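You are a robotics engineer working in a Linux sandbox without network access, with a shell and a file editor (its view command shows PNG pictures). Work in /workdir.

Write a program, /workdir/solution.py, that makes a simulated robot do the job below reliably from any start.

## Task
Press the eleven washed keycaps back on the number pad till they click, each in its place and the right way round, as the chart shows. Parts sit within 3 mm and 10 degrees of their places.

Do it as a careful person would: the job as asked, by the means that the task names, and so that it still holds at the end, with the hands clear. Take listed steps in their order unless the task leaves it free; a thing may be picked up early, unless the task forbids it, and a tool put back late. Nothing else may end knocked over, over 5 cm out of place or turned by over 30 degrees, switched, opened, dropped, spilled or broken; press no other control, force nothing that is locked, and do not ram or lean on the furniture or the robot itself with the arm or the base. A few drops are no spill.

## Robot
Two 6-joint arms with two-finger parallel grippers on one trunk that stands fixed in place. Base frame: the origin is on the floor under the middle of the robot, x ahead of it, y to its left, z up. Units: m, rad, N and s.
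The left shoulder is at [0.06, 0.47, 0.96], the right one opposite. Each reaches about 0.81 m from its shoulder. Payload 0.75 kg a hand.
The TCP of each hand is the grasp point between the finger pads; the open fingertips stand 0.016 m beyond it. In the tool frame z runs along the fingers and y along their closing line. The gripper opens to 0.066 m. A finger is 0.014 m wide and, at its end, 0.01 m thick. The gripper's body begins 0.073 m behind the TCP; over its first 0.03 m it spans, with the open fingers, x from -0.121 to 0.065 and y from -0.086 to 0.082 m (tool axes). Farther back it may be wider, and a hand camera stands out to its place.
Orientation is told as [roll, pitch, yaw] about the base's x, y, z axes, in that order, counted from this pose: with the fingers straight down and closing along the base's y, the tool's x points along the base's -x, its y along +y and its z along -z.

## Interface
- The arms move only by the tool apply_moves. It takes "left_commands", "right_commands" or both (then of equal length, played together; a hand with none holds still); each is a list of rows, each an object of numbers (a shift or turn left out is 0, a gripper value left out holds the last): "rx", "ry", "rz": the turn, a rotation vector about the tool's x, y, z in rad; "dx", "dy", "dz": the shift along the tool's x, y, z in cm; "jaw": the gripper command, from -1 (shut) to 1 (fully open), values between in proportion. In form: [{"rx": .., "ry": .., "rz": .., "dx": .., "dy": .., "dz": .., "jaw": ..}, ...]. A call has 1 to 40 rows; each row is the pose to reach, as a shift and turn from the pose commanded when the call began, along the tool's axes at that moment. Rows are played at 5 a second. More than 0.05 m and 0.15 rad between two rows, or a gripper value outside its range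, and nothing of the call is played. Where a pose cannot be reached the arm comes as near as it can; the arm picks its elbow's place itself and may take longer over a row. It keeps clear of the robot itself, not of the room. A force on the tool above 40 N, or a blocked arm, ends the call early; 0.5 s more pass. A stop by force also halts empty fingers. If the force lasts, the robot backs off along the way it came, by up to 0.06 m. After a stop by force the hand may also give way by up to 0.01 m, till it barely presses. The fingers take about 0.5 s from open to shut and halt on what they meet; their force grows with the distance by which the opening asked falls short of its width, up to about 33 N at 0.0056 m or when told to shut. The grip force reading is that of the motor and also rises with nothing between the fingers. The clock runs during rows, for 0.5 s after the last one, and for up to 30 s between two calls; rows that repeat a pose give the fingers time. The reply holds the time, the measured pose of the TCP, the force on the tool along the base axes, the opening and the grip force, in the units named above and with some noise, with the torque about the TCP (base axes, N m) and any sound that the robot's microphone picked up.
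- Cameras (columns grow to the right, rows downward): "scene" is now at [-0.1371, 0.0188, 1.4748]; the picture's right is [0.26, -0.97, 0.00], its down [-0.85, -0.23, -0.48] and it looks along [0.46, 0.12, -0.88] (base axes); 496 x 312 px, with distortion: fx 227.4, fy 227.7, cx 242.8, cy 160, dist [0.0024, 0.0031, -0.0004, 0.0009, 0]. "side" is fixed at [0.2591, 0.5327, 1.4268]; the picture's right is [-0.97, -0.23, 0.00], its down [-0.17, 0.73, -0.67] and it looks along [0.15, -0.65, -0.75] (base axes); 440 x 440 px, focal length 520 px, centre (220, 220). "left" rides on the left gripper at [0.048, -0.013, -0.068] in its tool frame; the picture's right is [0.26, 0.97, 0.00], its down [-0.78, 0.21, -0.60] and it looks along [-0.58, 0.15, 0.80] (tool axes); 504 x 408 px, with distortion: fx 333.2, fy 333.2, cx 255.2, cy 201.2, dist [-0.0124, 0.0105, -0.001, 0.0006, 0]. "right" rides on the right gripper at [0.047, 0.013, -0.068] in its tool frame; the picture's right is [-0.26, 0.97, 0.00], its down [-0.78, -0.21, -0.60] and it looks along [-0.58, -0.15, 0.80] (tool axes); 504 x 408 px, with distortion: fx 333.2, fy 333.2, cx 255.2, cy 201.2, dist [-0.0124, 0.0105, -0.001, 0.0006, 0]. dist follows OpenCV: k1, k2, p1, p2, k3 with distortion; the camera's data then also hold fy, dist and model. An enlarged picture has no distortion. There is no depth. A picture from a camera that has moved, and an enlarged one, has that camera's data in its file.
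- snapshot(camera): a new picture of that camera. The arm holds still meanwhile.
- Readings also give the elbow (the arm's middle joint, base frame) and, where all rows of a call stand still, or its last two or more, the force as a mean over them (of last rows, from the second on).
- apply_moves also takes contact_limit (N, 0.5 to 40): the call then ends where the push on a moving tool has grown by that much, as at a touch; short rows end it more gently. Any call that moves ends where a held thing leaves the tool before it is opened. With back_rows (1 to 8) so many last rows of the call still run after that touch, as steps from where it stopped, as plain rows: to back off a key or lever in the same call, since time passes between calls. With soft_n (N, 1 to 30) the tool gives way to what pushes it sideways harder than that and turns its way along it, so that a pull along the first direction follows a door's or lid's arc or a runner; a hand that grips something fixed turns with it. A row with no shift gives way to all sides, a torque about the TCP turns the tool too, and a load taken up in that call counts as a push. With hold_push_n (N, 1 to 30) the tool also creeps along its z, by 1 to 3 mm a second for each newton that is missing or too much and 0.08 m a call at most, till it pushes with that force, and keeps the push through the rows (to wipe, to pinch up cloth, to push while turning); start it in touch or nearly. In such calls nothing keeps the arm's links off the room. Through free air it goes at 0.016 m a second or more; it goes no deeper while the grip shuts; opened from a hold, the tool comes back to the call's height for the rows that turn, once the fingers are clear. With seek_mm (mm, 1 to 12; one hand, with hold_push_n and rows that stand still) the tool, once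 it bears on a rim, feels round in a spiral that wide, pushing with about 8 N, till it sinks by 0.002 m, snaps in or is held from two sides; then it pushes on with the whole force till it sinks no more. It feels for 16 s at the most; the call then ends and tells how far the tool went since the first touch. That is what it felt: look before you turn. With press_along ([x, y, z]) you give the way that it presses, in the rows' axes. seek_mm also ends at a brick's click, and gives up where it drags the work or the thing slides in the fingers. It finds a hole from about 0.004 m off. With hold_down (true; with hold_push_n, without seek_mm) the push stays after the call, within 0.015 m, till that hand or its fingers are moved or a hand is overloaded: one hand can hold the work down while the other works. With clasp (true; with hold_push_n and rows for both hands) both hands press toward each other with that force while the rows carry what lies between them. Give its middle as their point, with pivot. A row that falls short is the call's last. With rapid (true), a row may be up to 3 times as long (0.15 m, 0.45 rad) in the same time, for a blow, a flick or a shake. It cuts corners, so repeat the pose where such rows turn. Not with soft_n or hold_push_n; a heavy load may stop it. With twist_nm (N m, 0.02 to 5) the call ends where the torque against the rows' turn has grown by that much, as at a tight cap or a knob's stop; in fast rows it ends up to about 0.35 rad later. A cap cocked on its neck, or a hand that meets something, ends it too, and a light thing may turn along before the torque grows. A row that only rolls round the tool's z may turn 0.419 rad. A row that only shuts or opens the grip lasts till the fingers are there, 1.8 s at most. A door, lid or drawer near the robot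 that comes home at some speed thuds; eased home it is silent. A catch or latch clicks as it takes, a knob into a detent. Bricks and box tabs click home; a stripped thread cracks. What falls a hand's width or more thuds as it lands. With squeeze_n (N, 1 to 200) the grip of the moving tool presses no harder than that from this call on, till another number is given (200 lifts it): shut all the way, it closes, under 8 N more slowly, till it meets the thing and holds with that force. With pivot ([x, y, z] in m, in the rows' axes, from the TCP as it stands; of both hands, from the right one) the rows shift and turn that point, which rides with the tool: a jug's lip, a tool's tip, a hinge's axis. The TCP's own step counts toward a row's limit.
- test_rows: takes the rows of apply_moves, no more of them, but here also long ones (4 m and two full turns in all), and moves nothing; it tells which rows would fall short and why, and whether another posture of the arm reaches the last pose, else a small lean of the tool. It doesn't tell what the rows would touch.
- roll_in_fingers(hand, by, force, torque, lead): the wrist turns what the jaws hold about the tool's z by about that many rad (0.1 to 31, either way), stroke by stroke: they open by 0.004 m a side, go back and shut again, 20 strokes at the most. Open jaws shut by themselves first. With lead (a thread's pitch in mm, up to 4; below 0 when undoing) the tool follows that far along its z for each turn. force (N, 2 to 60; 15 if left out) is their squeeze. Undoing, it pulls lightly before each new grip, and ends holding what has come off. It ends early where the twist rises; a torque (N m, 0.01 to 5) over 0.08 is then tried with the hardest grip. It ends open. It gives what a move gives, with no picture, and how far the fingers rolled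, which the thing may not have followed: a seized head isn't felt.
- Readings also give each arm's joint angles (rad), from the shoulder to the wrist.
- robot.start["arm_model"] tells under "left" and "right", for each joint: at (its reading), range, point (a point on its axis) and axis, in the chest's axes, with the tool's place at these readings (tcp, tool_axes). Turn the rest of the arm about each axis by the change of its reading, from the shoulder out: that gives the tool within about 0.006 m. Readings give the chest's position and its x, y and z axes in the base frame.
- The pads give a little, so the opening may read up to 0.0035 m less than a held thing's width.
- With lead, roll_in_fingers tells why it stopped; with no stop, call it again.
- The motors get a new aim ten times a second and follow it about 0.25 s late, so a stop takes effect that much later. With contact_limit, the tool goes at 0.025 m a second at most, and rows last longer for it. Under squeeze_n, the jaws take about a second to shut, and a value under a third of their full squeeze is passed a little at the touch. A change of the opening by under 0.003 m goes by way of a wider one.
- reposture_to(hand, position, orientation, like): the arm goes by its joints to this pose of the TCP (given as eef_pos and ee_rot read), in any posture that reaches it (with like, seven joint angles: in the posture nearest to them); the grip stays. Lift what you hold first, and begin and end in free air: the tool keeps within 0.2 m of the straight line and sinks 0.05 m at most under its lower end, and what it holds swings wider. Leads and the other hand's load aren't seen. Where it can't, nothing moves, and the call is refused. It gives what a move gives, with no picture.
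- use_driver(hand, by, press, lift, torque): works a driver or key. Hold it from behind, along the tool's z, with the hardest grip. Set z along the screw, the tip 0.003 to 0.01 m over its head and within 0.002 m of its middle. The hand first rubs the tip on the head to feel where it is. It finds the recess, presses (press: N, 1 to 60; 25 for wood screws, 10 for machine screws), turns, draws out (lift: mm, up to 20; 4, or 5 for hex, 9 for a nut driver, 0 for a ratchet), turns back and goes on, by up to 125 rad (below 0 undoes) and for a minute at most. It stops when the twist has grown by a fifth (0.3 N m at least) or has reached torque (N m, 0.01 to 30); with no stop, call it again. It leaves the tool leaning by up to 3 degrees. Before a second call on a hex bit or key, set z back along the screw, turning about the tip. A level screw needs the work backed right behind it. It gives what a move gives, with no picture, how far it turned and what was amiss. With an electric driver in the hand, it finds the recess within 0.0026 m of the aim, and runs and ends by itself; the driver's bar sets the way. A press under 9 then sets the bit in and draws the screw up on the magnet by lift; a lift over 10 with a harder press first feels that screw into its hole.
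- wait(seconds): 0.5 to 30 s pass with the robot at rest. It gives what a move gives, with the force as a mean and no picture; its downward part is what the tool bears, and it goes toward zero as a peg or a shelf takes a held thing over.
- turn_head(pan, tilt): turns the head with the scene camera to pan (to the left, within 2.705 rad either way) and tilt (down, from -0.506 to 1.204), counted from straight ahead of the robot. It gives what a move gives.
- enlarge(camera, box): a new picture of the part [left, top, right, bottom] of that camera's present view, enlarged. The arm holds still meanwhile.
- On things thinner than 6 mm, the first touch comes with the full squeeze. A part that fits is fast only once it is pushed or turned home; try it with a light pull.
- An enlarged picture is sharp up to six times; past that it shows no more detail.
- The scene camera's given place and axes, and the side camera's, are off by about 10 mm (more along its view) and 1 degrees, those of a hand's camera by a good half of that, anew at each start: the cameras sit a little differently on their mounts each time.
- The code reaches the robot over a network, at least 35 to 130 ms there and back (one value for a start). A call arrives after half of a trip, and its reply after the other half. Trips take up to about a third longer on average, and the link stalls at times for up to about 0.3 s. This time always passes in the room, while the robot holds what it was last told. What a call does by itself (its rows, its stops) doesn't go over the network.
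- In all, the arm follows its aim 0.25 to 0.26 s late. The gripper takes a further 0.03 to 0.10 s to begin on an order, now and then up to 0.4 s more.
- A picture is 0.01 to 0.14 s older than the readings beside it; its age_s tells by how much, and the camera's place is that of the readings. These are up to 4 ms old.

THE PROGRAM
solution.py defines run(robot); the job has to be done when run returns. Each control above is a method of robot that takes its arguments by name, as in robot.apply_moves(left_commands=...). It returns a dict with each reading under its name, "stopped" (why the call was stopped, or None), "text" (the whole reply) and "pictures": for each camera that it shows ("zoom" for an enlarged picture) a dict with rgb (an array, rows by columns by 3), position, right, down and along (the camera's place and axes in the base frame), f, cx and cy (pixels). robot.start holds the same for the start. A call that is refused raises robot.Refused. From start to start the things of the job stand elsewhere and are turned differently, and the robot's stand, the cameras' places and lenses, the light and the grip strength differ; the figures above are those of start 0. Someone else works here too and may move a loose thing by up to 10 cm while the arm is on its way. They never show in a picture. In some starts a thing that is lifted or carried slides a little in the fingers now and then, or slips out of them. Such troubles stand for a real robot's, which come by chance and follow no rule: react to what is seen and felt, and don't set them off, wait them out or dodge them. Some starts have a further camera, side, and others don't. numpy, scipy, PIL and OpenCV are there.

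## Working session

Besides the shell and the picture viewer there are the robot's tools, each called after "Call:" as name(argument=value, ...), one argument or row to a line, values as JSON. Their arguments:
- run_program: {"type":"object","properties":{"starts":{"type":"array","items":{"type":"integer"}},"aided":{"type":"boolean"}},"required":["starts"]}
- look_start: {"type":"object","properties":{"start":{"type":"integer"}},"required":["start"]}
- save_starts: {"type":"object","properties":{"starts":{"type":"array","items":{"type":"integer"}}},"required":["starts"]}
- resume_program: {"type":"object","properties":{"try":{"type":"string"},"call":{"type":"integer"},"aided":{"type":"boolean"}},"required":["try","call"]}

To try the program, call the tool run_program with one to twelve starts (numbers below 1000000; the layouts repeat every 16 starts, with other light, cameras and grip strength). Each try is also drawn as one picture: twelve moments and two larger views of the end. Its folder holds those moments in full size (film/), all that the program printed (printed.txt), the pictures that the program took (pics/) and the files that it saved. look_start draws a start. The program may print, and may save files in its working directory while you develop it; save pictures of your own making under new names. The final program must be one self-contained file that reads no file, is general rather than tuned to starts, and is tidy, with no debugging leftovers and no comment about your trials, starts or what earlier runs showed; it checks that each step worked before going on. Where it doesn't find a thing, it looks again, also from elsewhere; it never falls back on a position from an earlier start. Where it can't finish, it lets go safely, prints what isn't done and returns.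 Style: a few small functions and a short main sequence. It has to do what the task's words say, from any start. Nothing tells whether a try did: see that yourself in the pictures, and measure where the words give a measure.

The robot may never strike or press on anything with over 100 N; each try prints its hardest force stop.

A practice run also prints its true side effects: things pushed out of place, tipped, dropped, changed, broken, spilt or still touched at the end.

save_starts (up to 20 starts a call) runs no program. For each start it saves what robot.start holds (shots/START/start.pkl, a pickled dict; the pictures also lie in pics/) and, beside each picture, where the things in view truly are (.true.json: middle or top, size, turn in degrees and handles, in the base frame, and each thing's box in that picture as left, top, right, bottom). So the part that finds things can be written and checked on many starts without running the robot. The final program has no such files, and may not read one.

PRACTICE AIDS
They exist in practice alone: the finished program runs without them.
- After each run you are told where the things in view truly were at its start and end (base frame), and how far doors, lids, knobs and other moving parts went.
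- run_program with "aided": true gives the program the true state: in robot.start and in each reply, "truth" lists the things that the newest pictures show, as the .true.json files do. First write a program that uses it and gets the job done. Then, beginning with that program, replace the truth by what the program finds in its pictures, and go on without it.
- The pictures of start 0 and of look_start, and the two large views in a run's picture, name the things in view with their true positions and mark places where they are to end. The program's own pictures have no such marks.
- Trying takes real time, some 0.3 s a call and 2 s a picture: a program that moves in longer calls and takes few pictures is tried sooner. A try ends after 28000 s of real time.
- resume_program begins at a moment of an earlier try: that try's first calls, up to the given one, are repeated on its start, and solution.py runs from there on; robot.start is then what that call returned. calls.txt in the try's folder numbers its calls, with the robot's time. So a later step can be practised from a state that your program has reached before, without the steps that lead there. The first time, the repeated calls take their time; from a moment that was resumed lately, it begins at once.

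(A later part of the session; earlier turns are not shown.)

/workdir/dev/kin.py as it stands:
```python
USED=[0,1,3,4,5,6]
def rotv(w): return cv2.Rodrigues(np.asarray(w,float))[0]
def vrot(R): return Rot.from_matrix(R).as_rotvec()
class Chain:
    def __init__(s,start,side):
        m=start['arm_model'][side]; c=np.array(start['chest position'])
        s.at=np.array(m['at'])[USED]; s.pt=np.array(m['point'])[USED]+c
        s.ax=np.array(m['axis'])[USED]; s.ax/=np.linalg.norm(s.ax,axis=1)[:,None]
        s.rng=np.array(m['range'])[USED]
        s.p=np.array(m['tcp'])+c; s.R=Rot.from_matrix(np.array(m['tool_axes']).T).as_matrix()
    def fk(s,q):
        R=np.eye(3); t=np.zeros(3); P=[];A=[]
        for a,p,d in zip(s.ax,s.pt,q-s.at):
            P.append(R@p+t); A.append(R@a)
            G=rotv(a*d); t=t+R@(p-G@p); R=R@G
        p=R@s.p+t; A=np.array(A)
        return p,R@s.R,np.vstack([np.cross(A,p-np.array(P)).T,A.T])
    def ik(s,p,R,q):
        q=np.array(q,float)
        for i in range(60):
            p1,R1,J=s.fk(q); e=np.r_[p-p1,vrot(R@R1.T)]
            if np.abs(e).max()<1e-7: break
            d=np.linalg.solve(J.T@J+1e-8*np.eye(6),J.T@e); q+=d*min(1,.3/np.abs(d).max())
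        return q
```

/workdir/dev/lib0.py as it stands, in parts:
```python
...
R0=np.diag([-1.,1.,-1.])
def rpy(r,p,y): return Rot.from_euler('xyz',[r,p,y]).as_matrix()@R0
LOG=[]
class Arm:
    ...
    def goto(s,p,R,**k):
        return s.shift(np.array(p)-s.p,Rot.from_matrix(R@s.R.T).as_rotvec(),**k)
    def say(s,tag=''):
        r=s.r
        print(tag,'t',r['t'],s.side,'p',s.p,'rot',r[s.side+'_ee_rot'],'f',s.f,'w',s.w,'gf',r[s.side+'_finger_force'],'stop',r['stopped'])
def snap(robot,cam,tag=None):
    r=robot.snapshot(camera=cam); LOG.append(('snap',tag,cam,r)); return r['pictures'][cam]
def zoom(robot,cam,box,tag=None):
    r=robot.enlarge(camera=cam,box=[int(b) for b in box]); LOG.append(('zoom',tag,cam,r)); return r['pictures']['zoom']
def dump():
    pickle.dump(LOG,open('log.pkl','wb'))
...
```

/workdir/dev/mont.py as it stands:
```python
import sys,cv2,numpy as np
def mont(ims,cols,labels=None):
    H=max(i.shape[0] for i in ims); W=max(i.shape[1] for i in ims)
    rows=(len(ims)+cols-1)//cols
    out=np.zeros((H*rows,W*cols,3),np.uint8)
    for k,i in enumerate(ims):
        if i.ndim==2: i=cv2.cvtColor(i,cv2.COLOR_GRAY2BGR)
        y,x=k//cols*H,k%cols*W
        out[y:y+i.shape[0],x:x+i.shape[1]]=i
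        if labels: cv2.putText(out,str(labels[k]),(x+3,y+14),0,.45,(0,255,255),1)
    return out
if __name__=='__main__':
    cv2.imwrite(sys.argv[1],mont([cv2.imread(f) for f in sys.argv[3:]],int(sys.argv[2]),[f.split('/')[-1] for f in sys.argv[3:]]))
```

View /workdir/out/m.png

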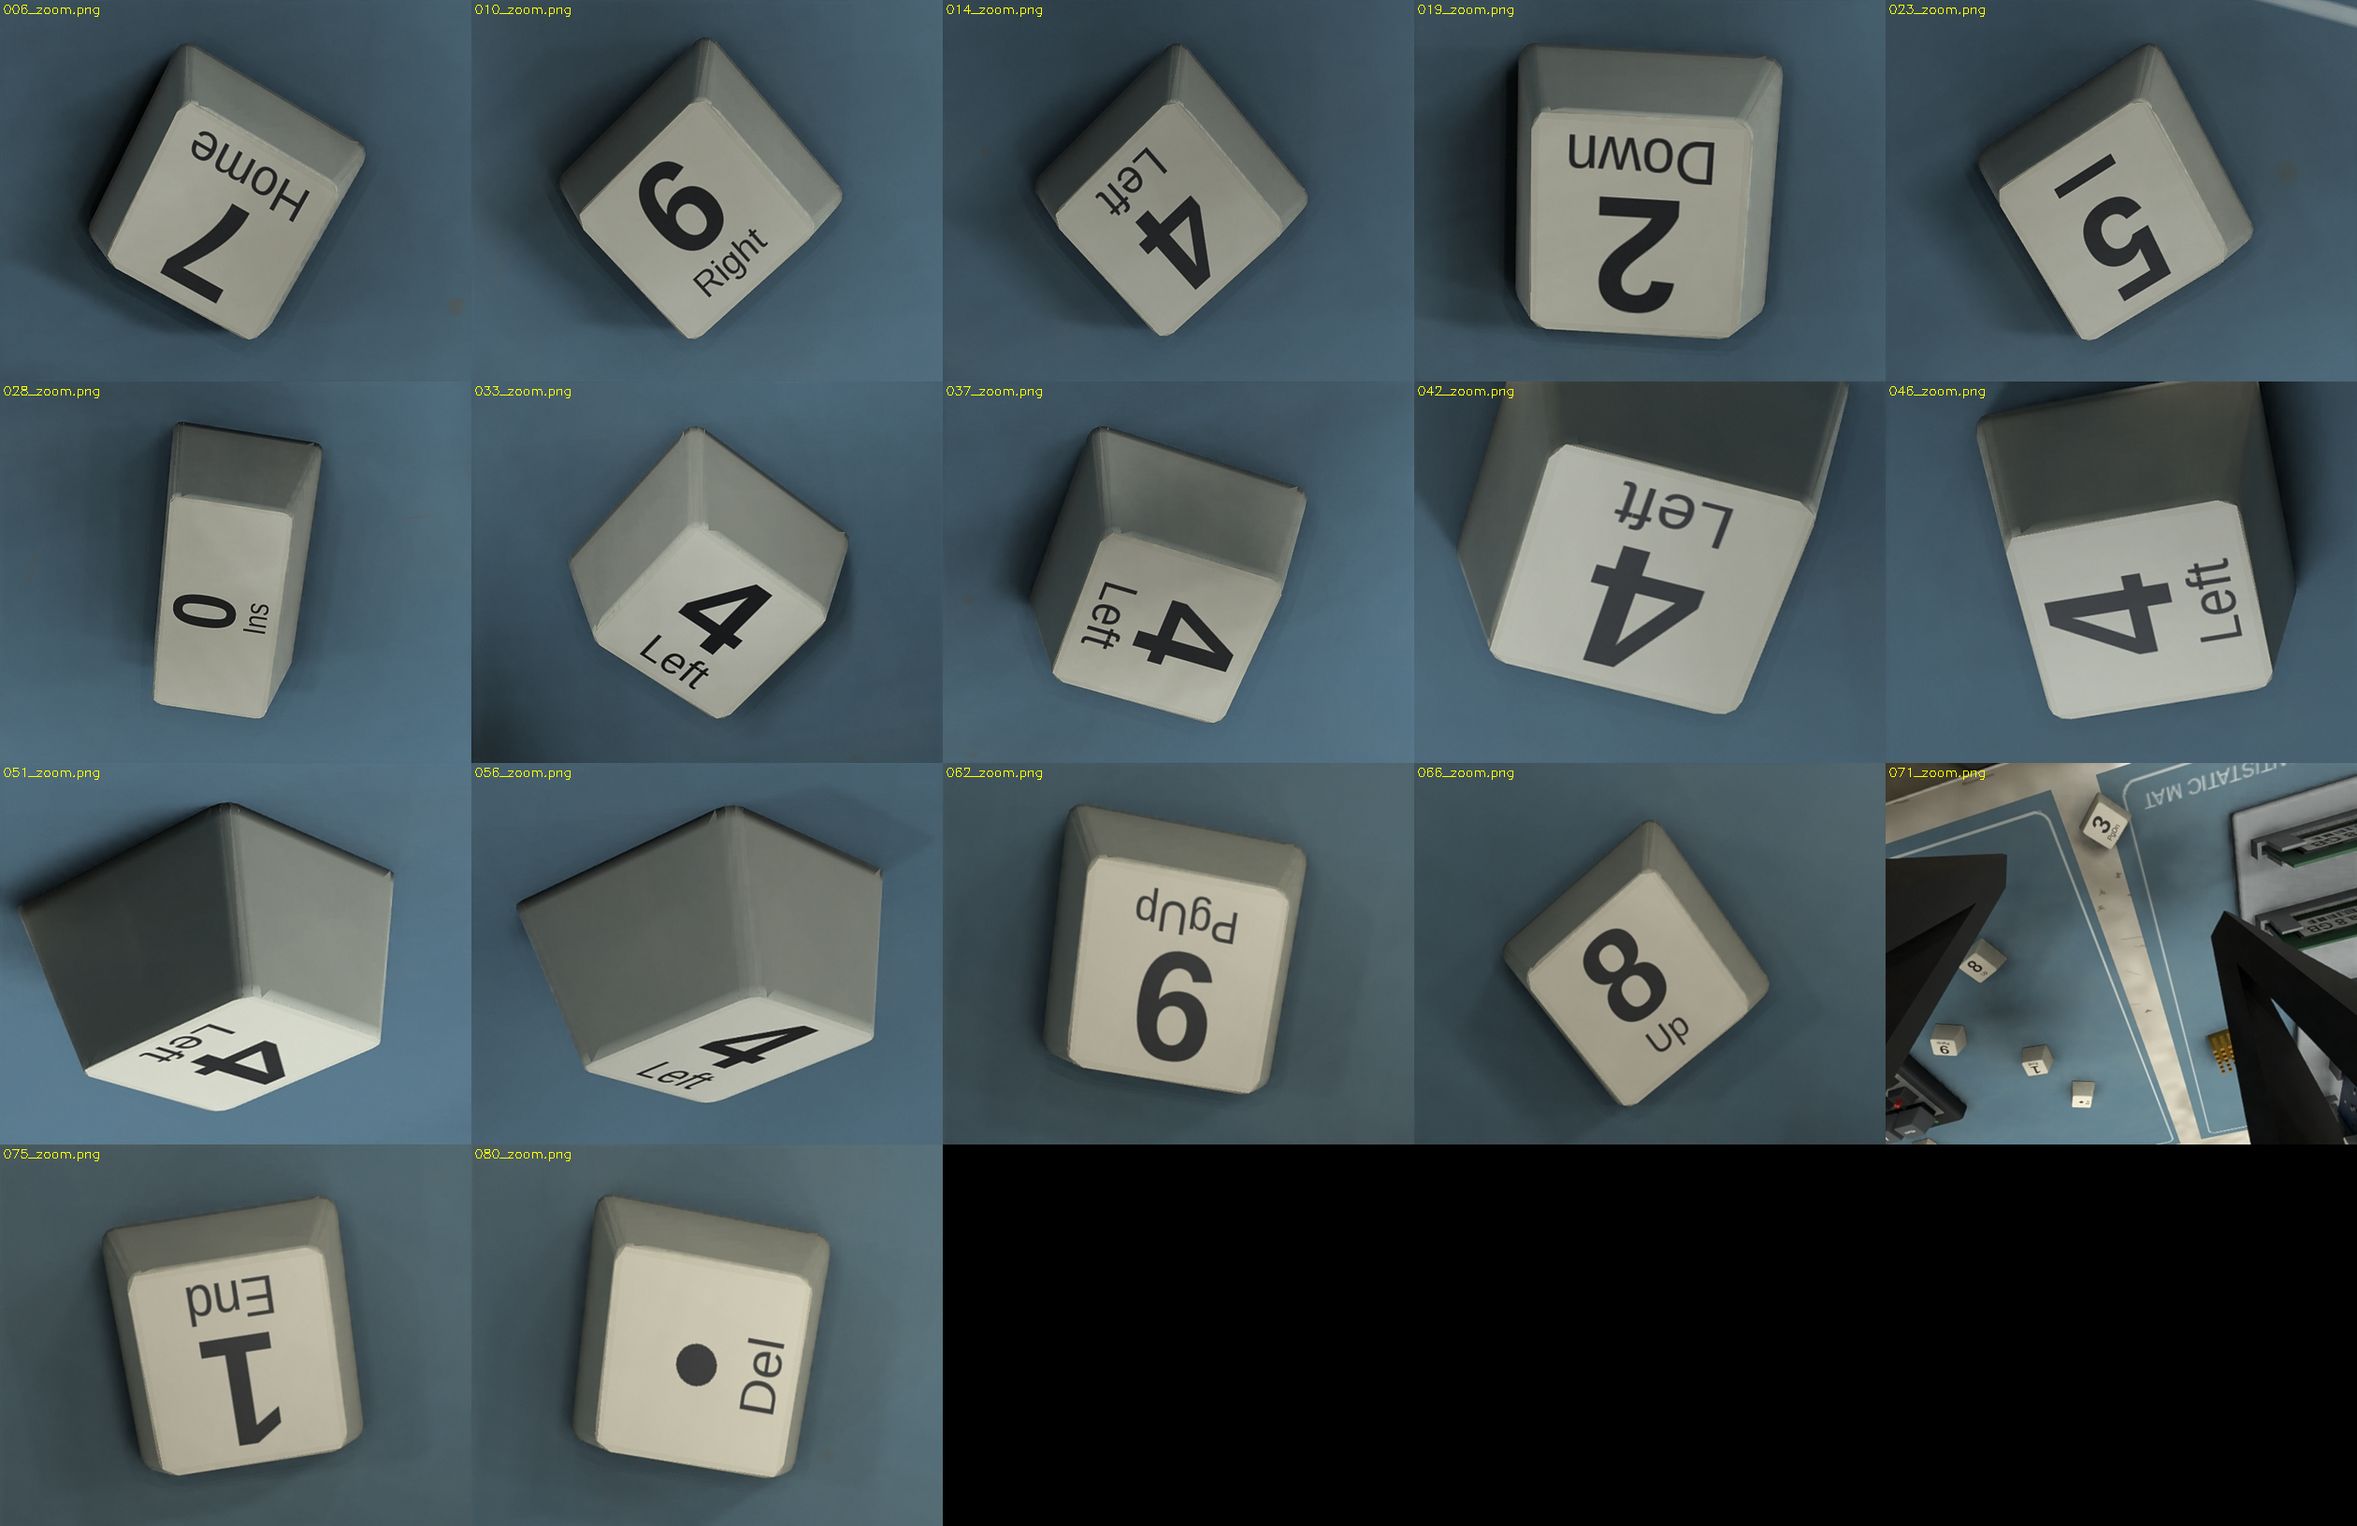

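```bash
cd /workdir; cat > dev/e7.py <<'E'
def proj(c,P):
    d=np.asarray(P)-c['position']; return np.stack([c['cx']+c['f']*(d@c['right'])/(d@c['along']),c['cy']+c['f']*(d@c['down'])/(d@c['along'])],-1)
CAM={'left':np.array([.048,-.013,-.068]),'right':np.array([.047,.013,-.068])}
def look(robot,A,P,yaw,pitch,dist,ang,tag):
    R=rotv([0,0,yaw])@rotv([0,pitch,0])@R0
    ray=R@np.array([-np.sin(ang),-np.sign(CAM[A.side][1])*.15*np.sin(ang)/.58,np.cos(ang)]); ray/=np.linalg.norm(ray)
    p=np.array(P)-ray*dist-R@CAM[A.side]
    A.goto(p,R,hold=1); A.say(tag)
    LOG.append(('state',tag,A.side,A.r))
    return snap(robot,A.side,tag)
def run(robot):
    rng=np.random.default_rng(0)
    T={t['name'].split()[0]:t for t in robot.start['truth']}
    L=Arm(robot,'left'); A=Arm(robot,'right')
    L.goto([.3,.35,1.05],rpy(0,0,0)); A.goto([.3,-.35,1.05],rpy(0,0,0))
    P=np.array(T['number']['centre'])+[0,0,.01]
    for a,sg in ((A,-1),(L,1)):
        for yaw in np.linspace(-2.0,2.0,9):
            for k in range(2):
                look(robot,a,P,yaw-sg*.6,rng.uniform(-.25,.1),rng.uniform(.15,.22),.4,'pad')
        a.goto([.33,sg*.1,.95],rpy(0,0,-sg*.3))
        if sg<0:
            look(robot,a,P,.5,.25,.16,.3,'padtop')
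            for b in ([130,0,380,200],[130,70,380,270]): zoom(robot,a.side,b,'padtop')
            look(robot,a,P,.7,-.7,.17,.55,'padside')
            zoom(robot,a.side,[160,100,360,260],'padside')
        else:
            c=look(robot,a,T['three']['centre'],-.5,.1,.14,.3,'three')
            u,v=proj(c,T['three']['centre'])
            zoom(robot,a.side,[u-75,max(0,v-60),u+75,v+60],'three')
        a.goto([.3,sg*.35,1.05],rpy(0,0,0))
    dump()
E
cat dev/lib0.py dev/kin.py dev/e7.py > solution.py
```

```text
(no output)
```

Call:
run_program(
  starts=[9,4],
  aided=true,
)

```text
start 9: the program ran to its end; ended at 83 s after 88 calls; force stops 0; side effects: none; picture: runs/008_start9/film.png
truly, at the start (base frame, m): number pad middle [0.368, 0.03, 0.754], turned -90.0 degrees; nine keycap middle [0.306, 0.118, 0.746], turned -149.0 degrees; eight keycap middle [0.49, 0.197, 0.746], turned -55.0 degrees; seven keycap middle [0.264, 0.011, 0.746], turned 56.0 degrees; six keycap middle [0.319, -0.103, 0.746], turned -154.0 degrees; five keycap middle [0.248, 0.079, 0.746], turned 17.0 degrees; four keycap middle [0.321, -0.062, 0.746], turned -103.0 degrees; three keycap middle [0.363, 0.175, 0.746], turned 174.0 degrees; two keycap middle [0.266, -0.055, 0.746], turned 112.0 degrees; one keycap middle [0.464, 0.02, 0.746], turned -24.0 degrees; point keycap middle [0.502, 0.145, 0.746], turned -73.0 degrees; zero keycap middle [0.524, -0.103, 0.746], turned -149.0 degrees; small gold heatsink middle [0.418, 0.29, 0.747], turned -82.0 degrees; new memory stick middle [0.28, 0.38, 0.763], turned -90.0 degrees; new memory stick middle [0.32, 0.38, 0.763], turned -90.0 degrees; new clock cell middle [0.383, 0.364, 0.758], turned -90.0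 degrees
truly, at the end (base frame, m): number pad middle [0.368, 0.03, 0.754], turned -90.0 degrees; nine keycap middle [0.306, 0.118, 0.746], turned -149.0 degrees; eight keycap middle [0.49, 0.197, 0.746], turned -55.0 degrees; seven keycap middle [0.264, 0.011, 0.746], turned 56.0 degrees; six keycap middle [0.319, -0.103, 0.746], turned -154.0 degrees; five keycap middle [0.248, 0.079, 0.746], turned 17.0 degrees; four keycap middle [0.321, -0.062, 0.746], turned -103.0 degrees; three keycap middle [0.363, 0.175, 0.746], turned 174.0 degrees; two keycap middle [0.266, -0.055, 0.746], turned 112.0 degrees; one keycap middle [0.464, 0.02, 0.746], turned -24.0 degrees; point keycap middle [0.502, 0.145, 0.746], turned -73.0 degrees; zero keycap middle [0.524, -0.103, 0.746], turned -149.0 degrees; new memory stick middle [0.28, 0.38, 0.763], turned -90.0 degrees; new memory stick middle [0.32, 0.38, 0.763], turned -90.0 degrees; new clock cell middle [0.383, 0.364, 0.758], turned -90.0 degrees; red graphics card middle [0.44, 0.423, 0.786], turned -90.0 degrees
t 32.7 right p [0.3902 0.0155 0.8564] rot [-0.007, -0.07, 2.611] f [-2.3 -2.9  0.7] w 0.0659 gf 0.1 stop None
padtop t 38.8 right p [ 0.3759 -0.0056  0.8781] rot [-0.008, 0.18, 0.422] f [-4.6 -7.   0.1] w 0.0659 gf 0.0 stop None
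padside t 41.5 right p [ 0.3019 -0.0148  0.7929] rot [-0.005, -0.705, 0.705] f [ 2.8  4.3 -0.9] w 0.0659 gf 0.1 stop None
pad t 50.0 left p [0.4046 0.0656 0.8869] rot [-0.008, -0.075, -2.585] f [-5.2  6.5  0.8] w 0.066 gf 0.1 stop None
pad t 51.3 left p [0.3759 0.0367 0.8611] rot [0.014, 0.079, -2.616] f [ 1.6 -1.7  2.3] w 0.066 gf 0.0 stop None
pad t 53.1 left p [0.3742 0.053  0.8416] rot [-0.026, -0.038, -2.105] f [ 4.4 -5.8 -1.9] w 0.066 gf 0.0 stop None
pad t 54.2 left p [0.3755 0.052  0.8544] rot [-0.001, -0.047, -2.096] f [ 5.4 -7.2 -1.3] w 0.066 gf 0.0 stop None
pad t 55.8 left p [0.3609 0.079  0.8861] rot [0.008, -0.11, -1.609] f [ 4.2 -5.4 -1.6] w 0.066 gf 0.1 stop None
pad t 56.8 left p [0.3644 0.0754 0.8749] rot [0.009, -0.182, -1.587] f [ 2.2 -3.6  0.2] w 0.066 gf 0.1 stop None
pad t 58.5 left p [0.335  0.0806 0.8714] rot [-0.003, -0.207, -1.101] f [ 3.9 -5.1 -1.1] w 0.066 gf 0.2 stop None
pad t 59.9 left p [0.3567 0.0426 0.8569] rot [0.0, 0.011, -1.101] f [-4.   6.3 -1. ] w 0.066 gf 0.0 stop None
pad t 61.6 left p [0.3607 0.0301 0.8372] rot [0.003, 0.061, -0.604] f [-5.3  6.4  0.8] w 0.066 gf 0.0 stop None
pad t 62.8 left p [0.3464 0.0415 0.8318] rot [0.002, -0.12, -0.595] f [ 4.1 -6.6 -2.4] w 0.066 gf 0.1 stop None
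pad t 64.5 left p [0.324  0.0308 0.8763] rot [0.014, -0.089, -0.103] f [ 0.9 -0.2 -2.8] w 0.066 gf 0.1 stop None
pad t 65.7 left p [0.3452 0.0215 0.8522] rot [-0.033, -0.192, -0.094] f [ 0.2 -1.1  2.2] w 0.066 gf 0.1 stop None
pad t 67.4 left p [0.3444 0.0211 0.8395] rot [0.012, -0.105, 0.394] f [-4.8  6.5  0. ] w 0.066 gf 0.0 stop None
pad t 68.6 left p [0.3257 0.0062 0.8538] rot [0.019, -0.218, 0.396] f [-1.1  2.5 -1.4] w 0.066 gf 0.2 stop None
pad t 70.2 left p [ 0.3462 -0.0104  0.8802] rot [-0.01, -0.14, 0.897] f [-5.4  9.4 -1.1] w 0.066 gf 0.1 stop None
pad t 71.3 left p [ 0.3409 -0.0197  0.8865] rot [-0.007, -0.175, 0.909] f [-5.  10.8  0. ] w 0.066 gf 0.0 stop None
pad t 72.9 left p [0.3686 0.0052 0.8402] rot [-0.007, -0.119, 1.396] f [ 1.5 -2.   1.4] w 0.066 gf 0.0 stop None
pad t 74.3 left p [ 0.3648 -0.0079  0.8759] rot [0.023, -0.054, 1.408] f [ 1.8 -4.3 -1.2] w 0.066 gf 0.2 stop None
three t 79.7 left p [0.3775 0.1685 0.8208] rot [-0.01, 0.084, -0.51] f [ 0.5 -1.2  1.5] w 0.066 gf 0.0 stop None

start 4: the program ran to its end; ended at 81 s after 88 calls; force stops 0; side effects: none; picture: runs/008_start4/film.png
truly, at the start (base frame, m): number pad middle [0.383, 0.025, 0.754], turned -91.0 degrees; nine keycap middle [0.472, 0.089, 0.746], turned -156.0 degrees; eight keycap middle [0.432, 0.148, 0.746], turned -102.0 degrees; seven keycap middle [0.271, 0.031, 0.746], turned 143.0 degrees; six keycap middle [0.324, -0.097, 0.746], turned -176.0 degrees; five keycap middle [0.272, 0.137, 0.746], turned 142.0 degrees; four keycap middle [0.28, -0.011, 0.746], turned 94.0 degrees; three keycap middle [0.259, 0.227, 0.746], turned -116.0 degrees; two keycap middle [0.402, -0.101, 0.746], turned 146.0 degrees; one keycap middle [0.315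, 0.133, 0.746], turned -77.0 degrees; point keycap middle [0.389, 0.202, 0.746], turned -137.0 degrees; zero keycap middle [0.451, -0.092, 0.746], turned 109.0 degrees; small gold heatsink middle [0.418, 0.29, 0.747], turned -82.0 degrees; new memory stick middle [0.32, 0.38, 0.763], turned -90.0 degrees; new memory stick middle [0.28, 0.38, 0.763], turned -90.0 degrees; new clock cell middle [0.383, 0.364, 0.758], turned -90.0 degrees
truly, at the end (base frame, m): number pad middle [0.383, 0.025, 0.754], turned -91.0 degrees; nine keycap middle [0.472, 0.089, 0.746], turned -156.0 degrees; eight keycap middle [0.432, 0.148, 0.746], turned -102.0 degrees; seven keycap middle [0.271, 0.031, 0.746], turned 143.0 degrees; six keycap middle [0.324, -0.097, 0.746], turned -176.0 degrees; five keycap middle [0.272, 0.137, 0.746], turned 142.0 degrees; four keycap middle [0.28, -0.011, 0.746], turned 94.0 degrees; three keycap middle [0.259, 0.227, 0.746], turned -116.0 degrees; two keycap middle [0.402, -0.101, 0.746], turned 146.0 degrees; one keycap middle [0.315, 0.133, 0.746], turned -77.0 degrees; point keycap middle [0.389, 0.202, 0.746], turned -137.0 degrees; zero keycap middle [0.451, -0.092, 0.746], turned 109.0 degrees; new memory stick middle [0.28, 0.38, 0.763], turned -90.0 degrees; new memory stick middle [0.32, 0.38, 0.763], turned -90.0 degrees; new clock cell middle [0.383, 0.364, 0.758], turned -90.0 degrees; red graphics card middle [0.44, 0.423, 0.786], turned -90.0 degrees
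ne
pad t 31.0 right p [0.4027 0.0052 0.8368] rot [0.018, -0.067, 2.608] f [ 8.6 11.5 -1.2] w 0.0663 gf 0.1 stop None
padtop t 37.1 right p [ 0.3793 -0.0046  0.8848] rot [0.0, 0.168, 0.435] f [-1.8 -3.   0.4] w 0.0663 gf 0.1 stop None
padside t 39.7 right p [ 0.3187 -0.0204  0.792 ] rot [0.0, -0.703, 0.7] f [ 2.2  2.9 -1.5] w 0.0663 gf 0.0 stop None
pad t 48.3 left p [0.4161 0.0596 0.8865] rot [-0.007, -0.078, -2.593] f [-6.6  6.  -0.7] w 0.066 gf 0.1 stop None
pad t 49.5 left p [0.3916 0.0312 0.8621] rot [0.012, 0.081, -2.615] f [ 0.4 -1.   1.2] w 0.066 gf 0.1 stop None
pad t 51.4 left p [0.3879 0.049  0.8395] rot [-0.021, -0.042, -2.101] f [ 5.4 -6.8 -0.9] w 0.066 gf 0.0 stop None
pad t 52.4 left p [0.3887 0.0492 0.8493] rot [-0.014, -0.04, -2.098] f [ 0.  -0.4 -2.9] w 0.066 gf 0.1 stop None
pad t 54.0 left p [0.3772 0.0708 0.8911] rot [0.01, -0.121, -1.606] f [ 3.9 -6.1 -1.3] w 0.066 gf 0.1 stop None
pad t 55.1 left p [0.3795 0.0697 0.8749] rot [0.01, -0.18, -1.588] f [ 3.1 -3.6  0. ] w 0.066 gf 0.0 stop None
pad t 56.7 left p [0.3517 0.0774 0.8712] rot [0.0, -0.209, -1.107] f [ 3.7 -4.6 -0.2] w 0.066 gf 0.0 stop None
pad t 57.9 left p [0.3728 0.0363 0.8575] rot [0.0, 0.012, -1.094] f [-4.1  6.6  1. ] w 0.066 gf 0.0 stop None
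pad t 59.7 left p [0.3752 0.0268 0.8375] rot [0.003, 0.059, -0.607] f [-4.8  7.2  0. ] w 0.066 gf 0.0 stop None
pad t 60.9 left p [0.3607 0.0363 0.8304] rot [0.003, -0.115, -0.594] f [ 4.9 -6.7 -1.3] w 0.066 gf 0.1 stop None
pad t 62.6 left p [0.3385 0.0244 0.8774] rot [0.005, -0.094, -0.101] f [ 1.3  0.  -2.8] w 0.066 gf 0.1 stop None
pad t 63.9 left p [0.359  0.0168 0.8521] rot [-0.028, -0.188, -0.101] f [ 0.5 -1.1  1.8] w 0.066 gf 0.1 stop None
pad t 65.5 left p [0.3606 0.0156 0.8402] rot [0.014, -0.11, 0.389] f [-3.9  6.3 -0.4] w 0.066 gf 0.1 stop None
pad t 66.7 left p [0.3411 0.0044 0.8463] rot [0.023, -0.211, 0.407] f [-0.1 -1.4 -2.8] w 0.066 gf 0.1 stop None
pad t 68.3 left p [ 0.3603 -0.0172  0.8872] rot [-0.024, -0.138, 0.893] f [-5.2  9.1 -1.1] w 0.066 gf 0.0 stop None
pad t 69.4 left p [ 0.3569 -0.0254  0.8835] rot [0.007, -0.185, 0.911] f [-2.8  4.8  1.1] w 0.066 gf 0.0 stop None
pad t 71.0 left p [0.3799 0.0022 0.827 ] rot [0.009, -0.132, 1.393] f [  7.  -10.2  -2.4] w 0.066 gf 0.0 stop None
pad t 72.4 left p [ 0.3838 -0.0153  0.905 ] rot [-0.016, -0.016, 1.409] f [-6.1  7.9 -0.8] w 0.066 gf 0.1 stop None
three t 78.0 left p [0.2741 0.2215 0.8143] rot [-0.005, 0.086, -0.504] f [ 1.3 -2.5 -0.8] w 0.066 gf 0.0 stop None
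```

```bash
cd /workdir; python3 dev/mont.py out/m.png 4 runs/008*/pics/*zoom.png; ls runs; python3 dev/mont.py out/m2.png 6 $(ls runs/008_start9/pics/*right.png | head -18);  python3 -c "
import cv2;i=cv2.imread('out/m2.png');cv2.imwrite('out/m2.png',cv2.resize(i,None,fx=.6,fy=.6,interpolation=cv2.INTER_AREA))"
```

```text
002_start0
003_start0
004_start0
004_start1
004_start16
005_start0
006_start0
007_start0
008_start4
008_start9
```

View /workdir/out/m.png

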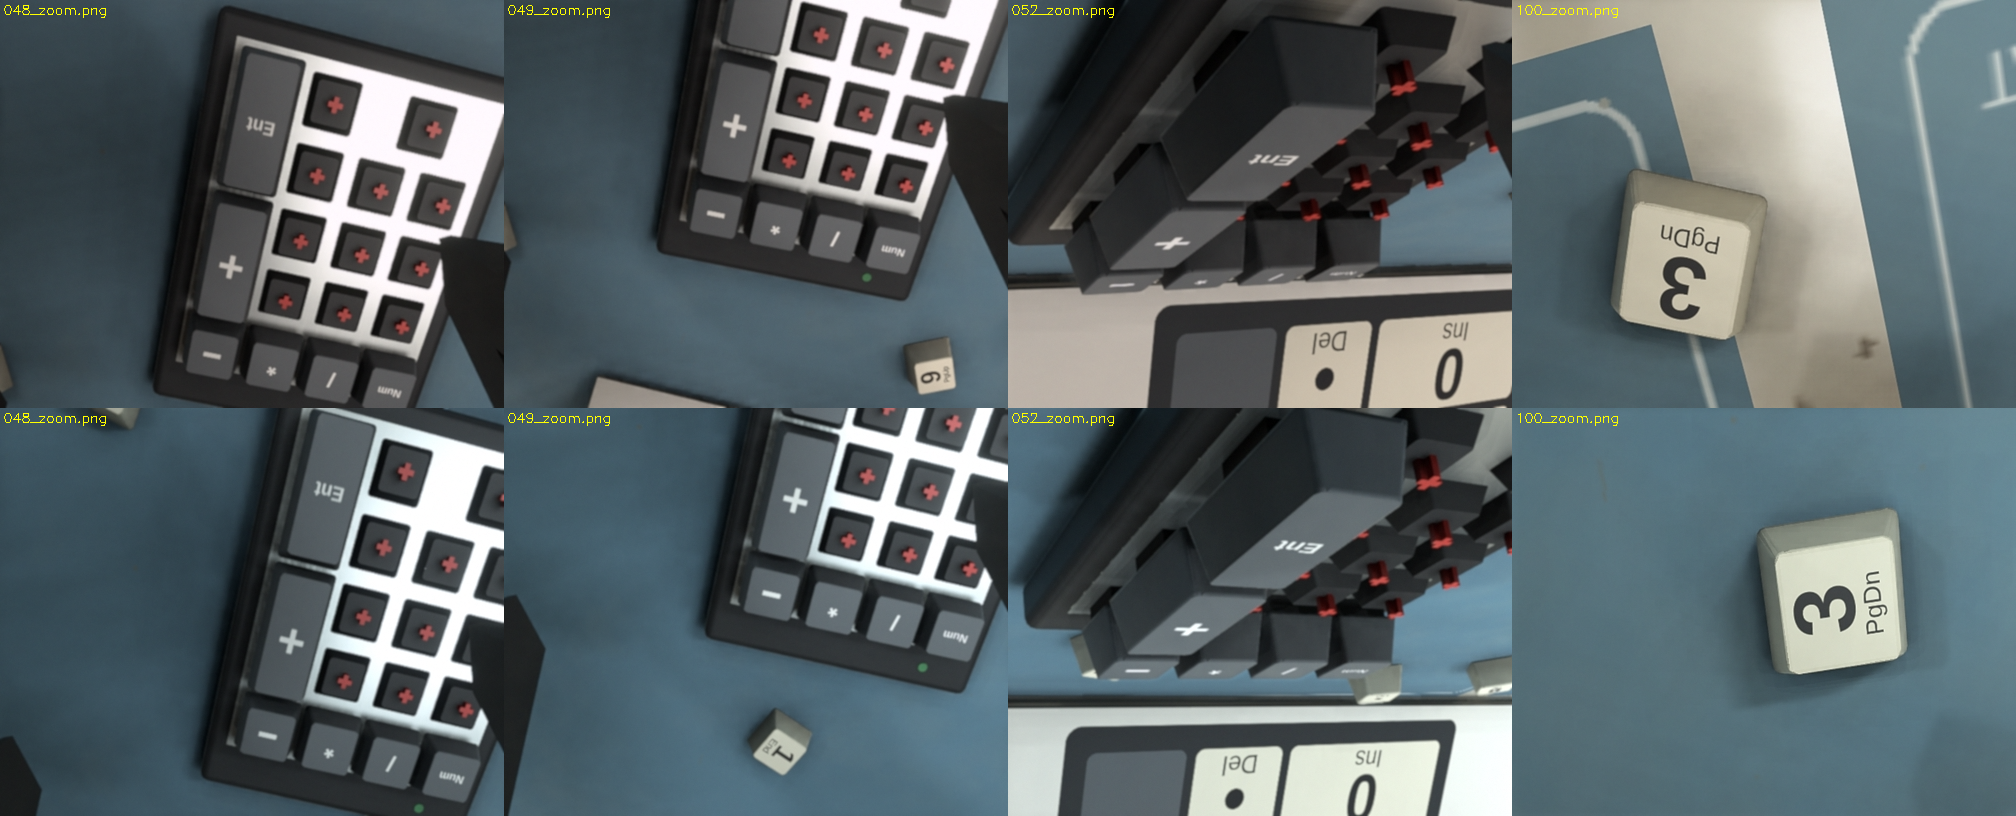

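View /workdir/out/m2.png

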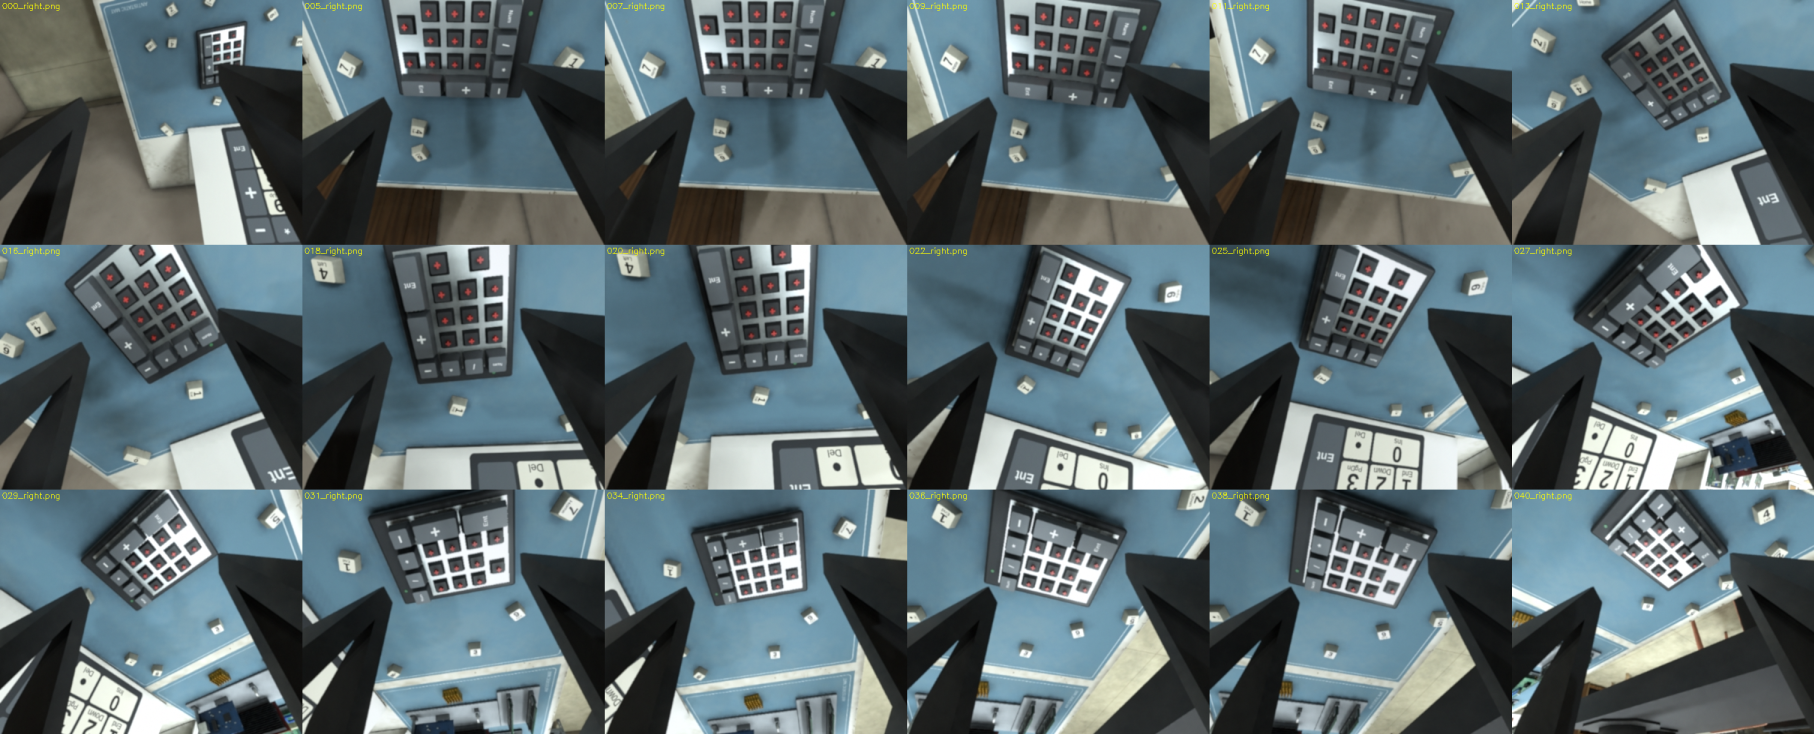

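```bash
cd /workdir; cat > dev/capcal.py <<'E'
import pickle,sys,glob,numpy as np,cv2
sys.path.insert(0,'dev')
exec(open('dev/lib0.py').read()); exec(open('dev/kin.py').read())
from mont import mont
from scipy.optimize import least_squares
def pr(c,X): return np.stack([c['cx']+c['f']*X[...,0]/X[...,2],c['cy']+c['f']*X[...,1]/X[...,2]],-1)
def model(sh,wide,eye,flags=None):
    b,t,h,z0,r,ty=sh; P=[];T=[];K=[];F=[]
    ex=9.525 if wide else 0
    D=np.array([[1,0,0],[0,1,0],[-1,0,0],[0,-1,0.]]); Z=np.array([0,0,1.])
    half=lambda k,top:((t if k%2==0 else ty) if top else b)+(ex if k%2==0 else 0)
    N=[(D[k]*(h-z0)+Z*(b-t))/np.hypot(h-z0,b-t) for k in range(4)]
    vis=[N[k]@(eye-D[k]*half(k,0)-Z*z0) for k in range(4)]
    if flags is None: flags=[v>0 for v in vis]
    s=np.linspace(-1,1,14)[:,None]
    for k in range(4):
        l=(k+1)%4
        for top in (1,0):
            if not top and not flags[k]: continue
            P.append(D[k]*half(k,top)+Z*(h if top else z0)+s*D[l]*(half(l,top)-1.6)); T.append(np.tile(D[l],(14,1))); K+=[(2 if flags[k] else 1) if top else 0]*14
        if flags[k]!=flags[l]:
            n=abs(vis[l])*D[k]+abs(vis[k])*D[l]; n/=np.linalg.norm(n)
            A=D[k]*(half(k,0)-r)+D[l]*(half(l,0)-r)+Z*z0+r*n; B=D[k]*(half(k,1)-r)+D[l]*(half(l,1)-r)+Z*h+r*n
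            P.append((A+B)/2+s*.4*(B-A)); T.append(np.tile((B-A)/np.linalg.norm(B-A),(14,1))); K+=[3]*14
    return np.vstack(P),np.vstack(T),np.array(K),flags
def find(c,img,R,t,P,T,reach):
    uv=pr(c,P@R.T+t); d=pr(c,(P+.01*T)@R.T+t)-uv; d/=np.linalg.norm(d,axis=1)[:,None]; n=np.c_[d[:,1],-d[:,0]]
    o=np.arange(-reach,reach+.1,.5); G=(uv[:,None]+n[:,None]*o[None,:,None]).astype(np.float32)
    S=cv2.remap(img,G[...,0],G[...,1],cv2.INTER_LINEAR,borderMode=cv2.BORDER_REPLICATE)
    g=np.linalg.norm(np.gradient(S,axis=1),axis=2); i=np.argmax((g*np.exp(-(o/reach)**2))[:,1:-1],1)+1; k=np.arange(len(i))
    a,b,cc=g[k,i-1],g[k,i],g[k,i+1]; off=o[i]+.5*np.clip(.5*(a-cc)/np.minimum(a-2*b+cc,-1e-6),-1,1)
    inside=(uv>3).all(1)&(uv<[500,404]).all(1)
    return uv+n*off[:,None],n,inside*np.minimum(b/2,1)
V=[]
for run in ['007_start0','008_start9']:
    for kind,tag,cam,r in pickle.load(open(f'runs/{run}/log.pkl','rb')):
        if kind!='zoom' or tag.startswith('pad') or (run[:3]=='007' and tag=='three'): continue
        c=r['pictures']['zoom']; th=[t for t in r['truth'] if t['name'].startswith(tag)][0]
        Rc=np.array([c['right'],c['down'],c['along']]); R=Rc@rotv([0,0,np.radians(th['yaw'])])
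        rgb=c['rgb'].astype(np.float32); m=(rgb[...,0]>.7*rgb[...,2]).astype(np.uint8); m=cv2.morphologyEx(m,cv2.MORPH_OPEN,np.ones((7,7)))
        ys,xs=np.nonzero(m); dist=np.linalg.norm(np.array(th['centre'])-c['position'])*1e3
        ray=np.array([(xs.mean()-c['cx'])/c['f'],(ys.mean()-c['cy'])/c['f'],1]); t=ray/np.linalg.norm(ray)*dist-R@[0,0,5.5]
        V.append(dict(c=c,img=cv2.GaussianBlur(rgb,(0,0),1.),R=R,t=t,tag=tag,wide=tag=='zero',dist=dist))
sh=np.array([9,7,11.5,.3,1.,7])
def obs(v,reach):
    P,T,K,fl=model(sh,v['wide'],-v['R'].T@v['t']); v['fl']=fl; v['K']=K; v['o']=find(v['c'],v['img'],v['R'],v['t'],P,T,reach)
def res(v,x,sh):
    R=v['R']@rotv(x[:3]); t=v['t']+x[3:]*10
    P=model(sh,v['wide'],-v['R'].T@v['t'],v['fl'])[0]; q,n,w=v['o']
    return ((pr(v['c'],P@R.T+t)-q)*n).sum(1)*w*np.where(v['K']==2,.3,1)
for v in V:
    for reach in (40,30,20,14,10,7,5):
        obs(v,reach); x=least_squares(lambda x:np.r_[res(v,x,sh),x[:3]*reach*3],np.zeros(6),loss='cauchy',f_scale=reach/5).x
        v['R']=v['R']@rotv(x[:3]); v['t']=v['t']+x[3:]*10
for it in range(3):
    for v in V: obs(v,5)
    s=least_squares(lambda x:np.concatenate([res(v,x[5+6*i:11+6*i],np.r_[9,x[:5]]) for i,v in enumerate(V)]+[[(x[1]-11.5)*.1]]),np.r_[sh[1:],np.zeros(6*len(V))],loss='cauchy',f_scale=.7,max_nfev=12)
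    sh=np.r_[9,s.x[:5]]; print(sh,np.median(np.abs(s.fun)))
    for i,v in enumerate(V): x=s.x[5+6*i:11+6*i]; v['R']=v['R']@rotv(x[:3]); v['t']=v['t']+x[3:]*10
ims=[]
for v in V:
    obs(v,5); r=res(v,np.zeros(6),sh)
    im=v['c']['rgb'][...,::-1].copy(); P=model(sh,v['wide'],-v['R'].T@v['t'])[0]
    for u in pr(v['c'],P@v['R'].T+v['t']): cv2.circle(im,tuple(np.round(u).astype(int)),1,(0,0,255),-1)
    ims.append(im); c=v['c']; up=np.array([c['right'],c['down'],c['along']]).T@v['R'][:,2]
    print(v['tag'],round(v['dist'],1),np.linalg.norm(v['t']+v['R'][:,2]*5.75).round(1),np.degrees(up[:2]).round(1),[np.median(r[v['K']==k]).round(2) for k in range(4) if (v['K']==k).any()])
cv2.imwrite('out/m.png',cv2.resize(mont(ims,5),None,fx=.8,fy=.8,interpolation=cv2.INTER_AREA)); pickle.dump((sh,V),open('out/capcal.pkl','wb'))
E
time python3 dev/capcal.py
```

```text
[ 9.      7.0553 11.6359  0.1372  1.1815  7.0259] 0.22229842572281358
[ 9.      7.0545 13.6045  2.0922  1.1762  7.0191] 0.24571400317051448
[ 9.      7.066  13.6752  2.1919  1.2381  7.0231] 0.23756302746135846
seven 142.7 140.8 [-0.4 -0.7] [np.float64(0.23), np.float64(0.38), np.float64(0.59), np.float64(0.17)]
six 150.9 149.5 [ 0.  -0.8] [np.float64(0.06), np.float64(-0.0), np.float64(0.09), np.float64(-0.15)]
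four 151.0 148.6 [-0.1 -0.5] [np.float64(0.04), np.float64(-0.03), np.float64(0.1), np.float64(-0.21)]
two 142.2 142.7 [ 1.1 -1.6] [np.float64(0.07), np.float64(-0.09), np.float64(0.53), np.float64(-0.12)]
five 154.9 150.7 [ 0.3 -0.2] [np.float64(0.08), np.float64(-0.08), np.float64(-0.07), np.float64(-0.44)]
zero 207.3 208.2 [ 0.6 -1. ] [np.float64(0.01), np.float64(0.28), np.float64(0.13), np.float64(-0.01)]
four 139.9 139.5 [0.5 2.6] [np.float64(-0.22), np.float64(-0.33), np.float64(0.33), np.float64(0.02)]
four 139.0 139.7 [-0.3 -0.1] [np.float64(0.19), np.float64(-0.14), np.float64(0.21), np.float64(-0.15)]
four 136.5 137.6 [ 0.5 -2. ] [np.float64(0.0), np.float64(-0.19), np.float64(-0.33), np.float64(-0.05)]
four 135.2 136.2 [ 0.9 -0.7] [np.float64(0.0), np.float64(-0.08), np.float64(0.01), np.float64(0.07)]
four 160.5 162.0 [-0.3 -0.8] [np.float64(0.17), np.float64(0.11), np.float64(-0.18), np.float64(0.05)]
four 159.7 158.7 [ 1.5 -0.3] [np.float64(0.0), np.float64(-0.06), np.float64(-0.06), np.float64(-0.02)]
nine 139.5 150.3 [ 7.3 -1.2] [np.float64(-0.03), np.float64(-0.04), np.float64(0.52), np.float64(0.44)]
eight 150.2 183.3 [ 5.6 -5.9] [np.float64(0.06), np.float64(-0.05), np.float64(-0.03), np.float64(0.72)]
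one 140.9 147.1 [ 2.8 -3.4] [np.float64(-0.03), np.float64(-0.1), np.float64(0.27), np.float64(0.04)]
point 143.9 148.3 [2.5 5.8] [np.float64(-1.62), np.float64(0.13), np.float64(0.57), np.float64(-0.16)]
three 149.0 144.0 [-4.  10.1] [np.float64(-0.03), np.float64(-0.09), np.float64(-0.03), np.float64(-0.09)]
real	0m26.672s
user	0m28.010s
sys	0m1.339s
```

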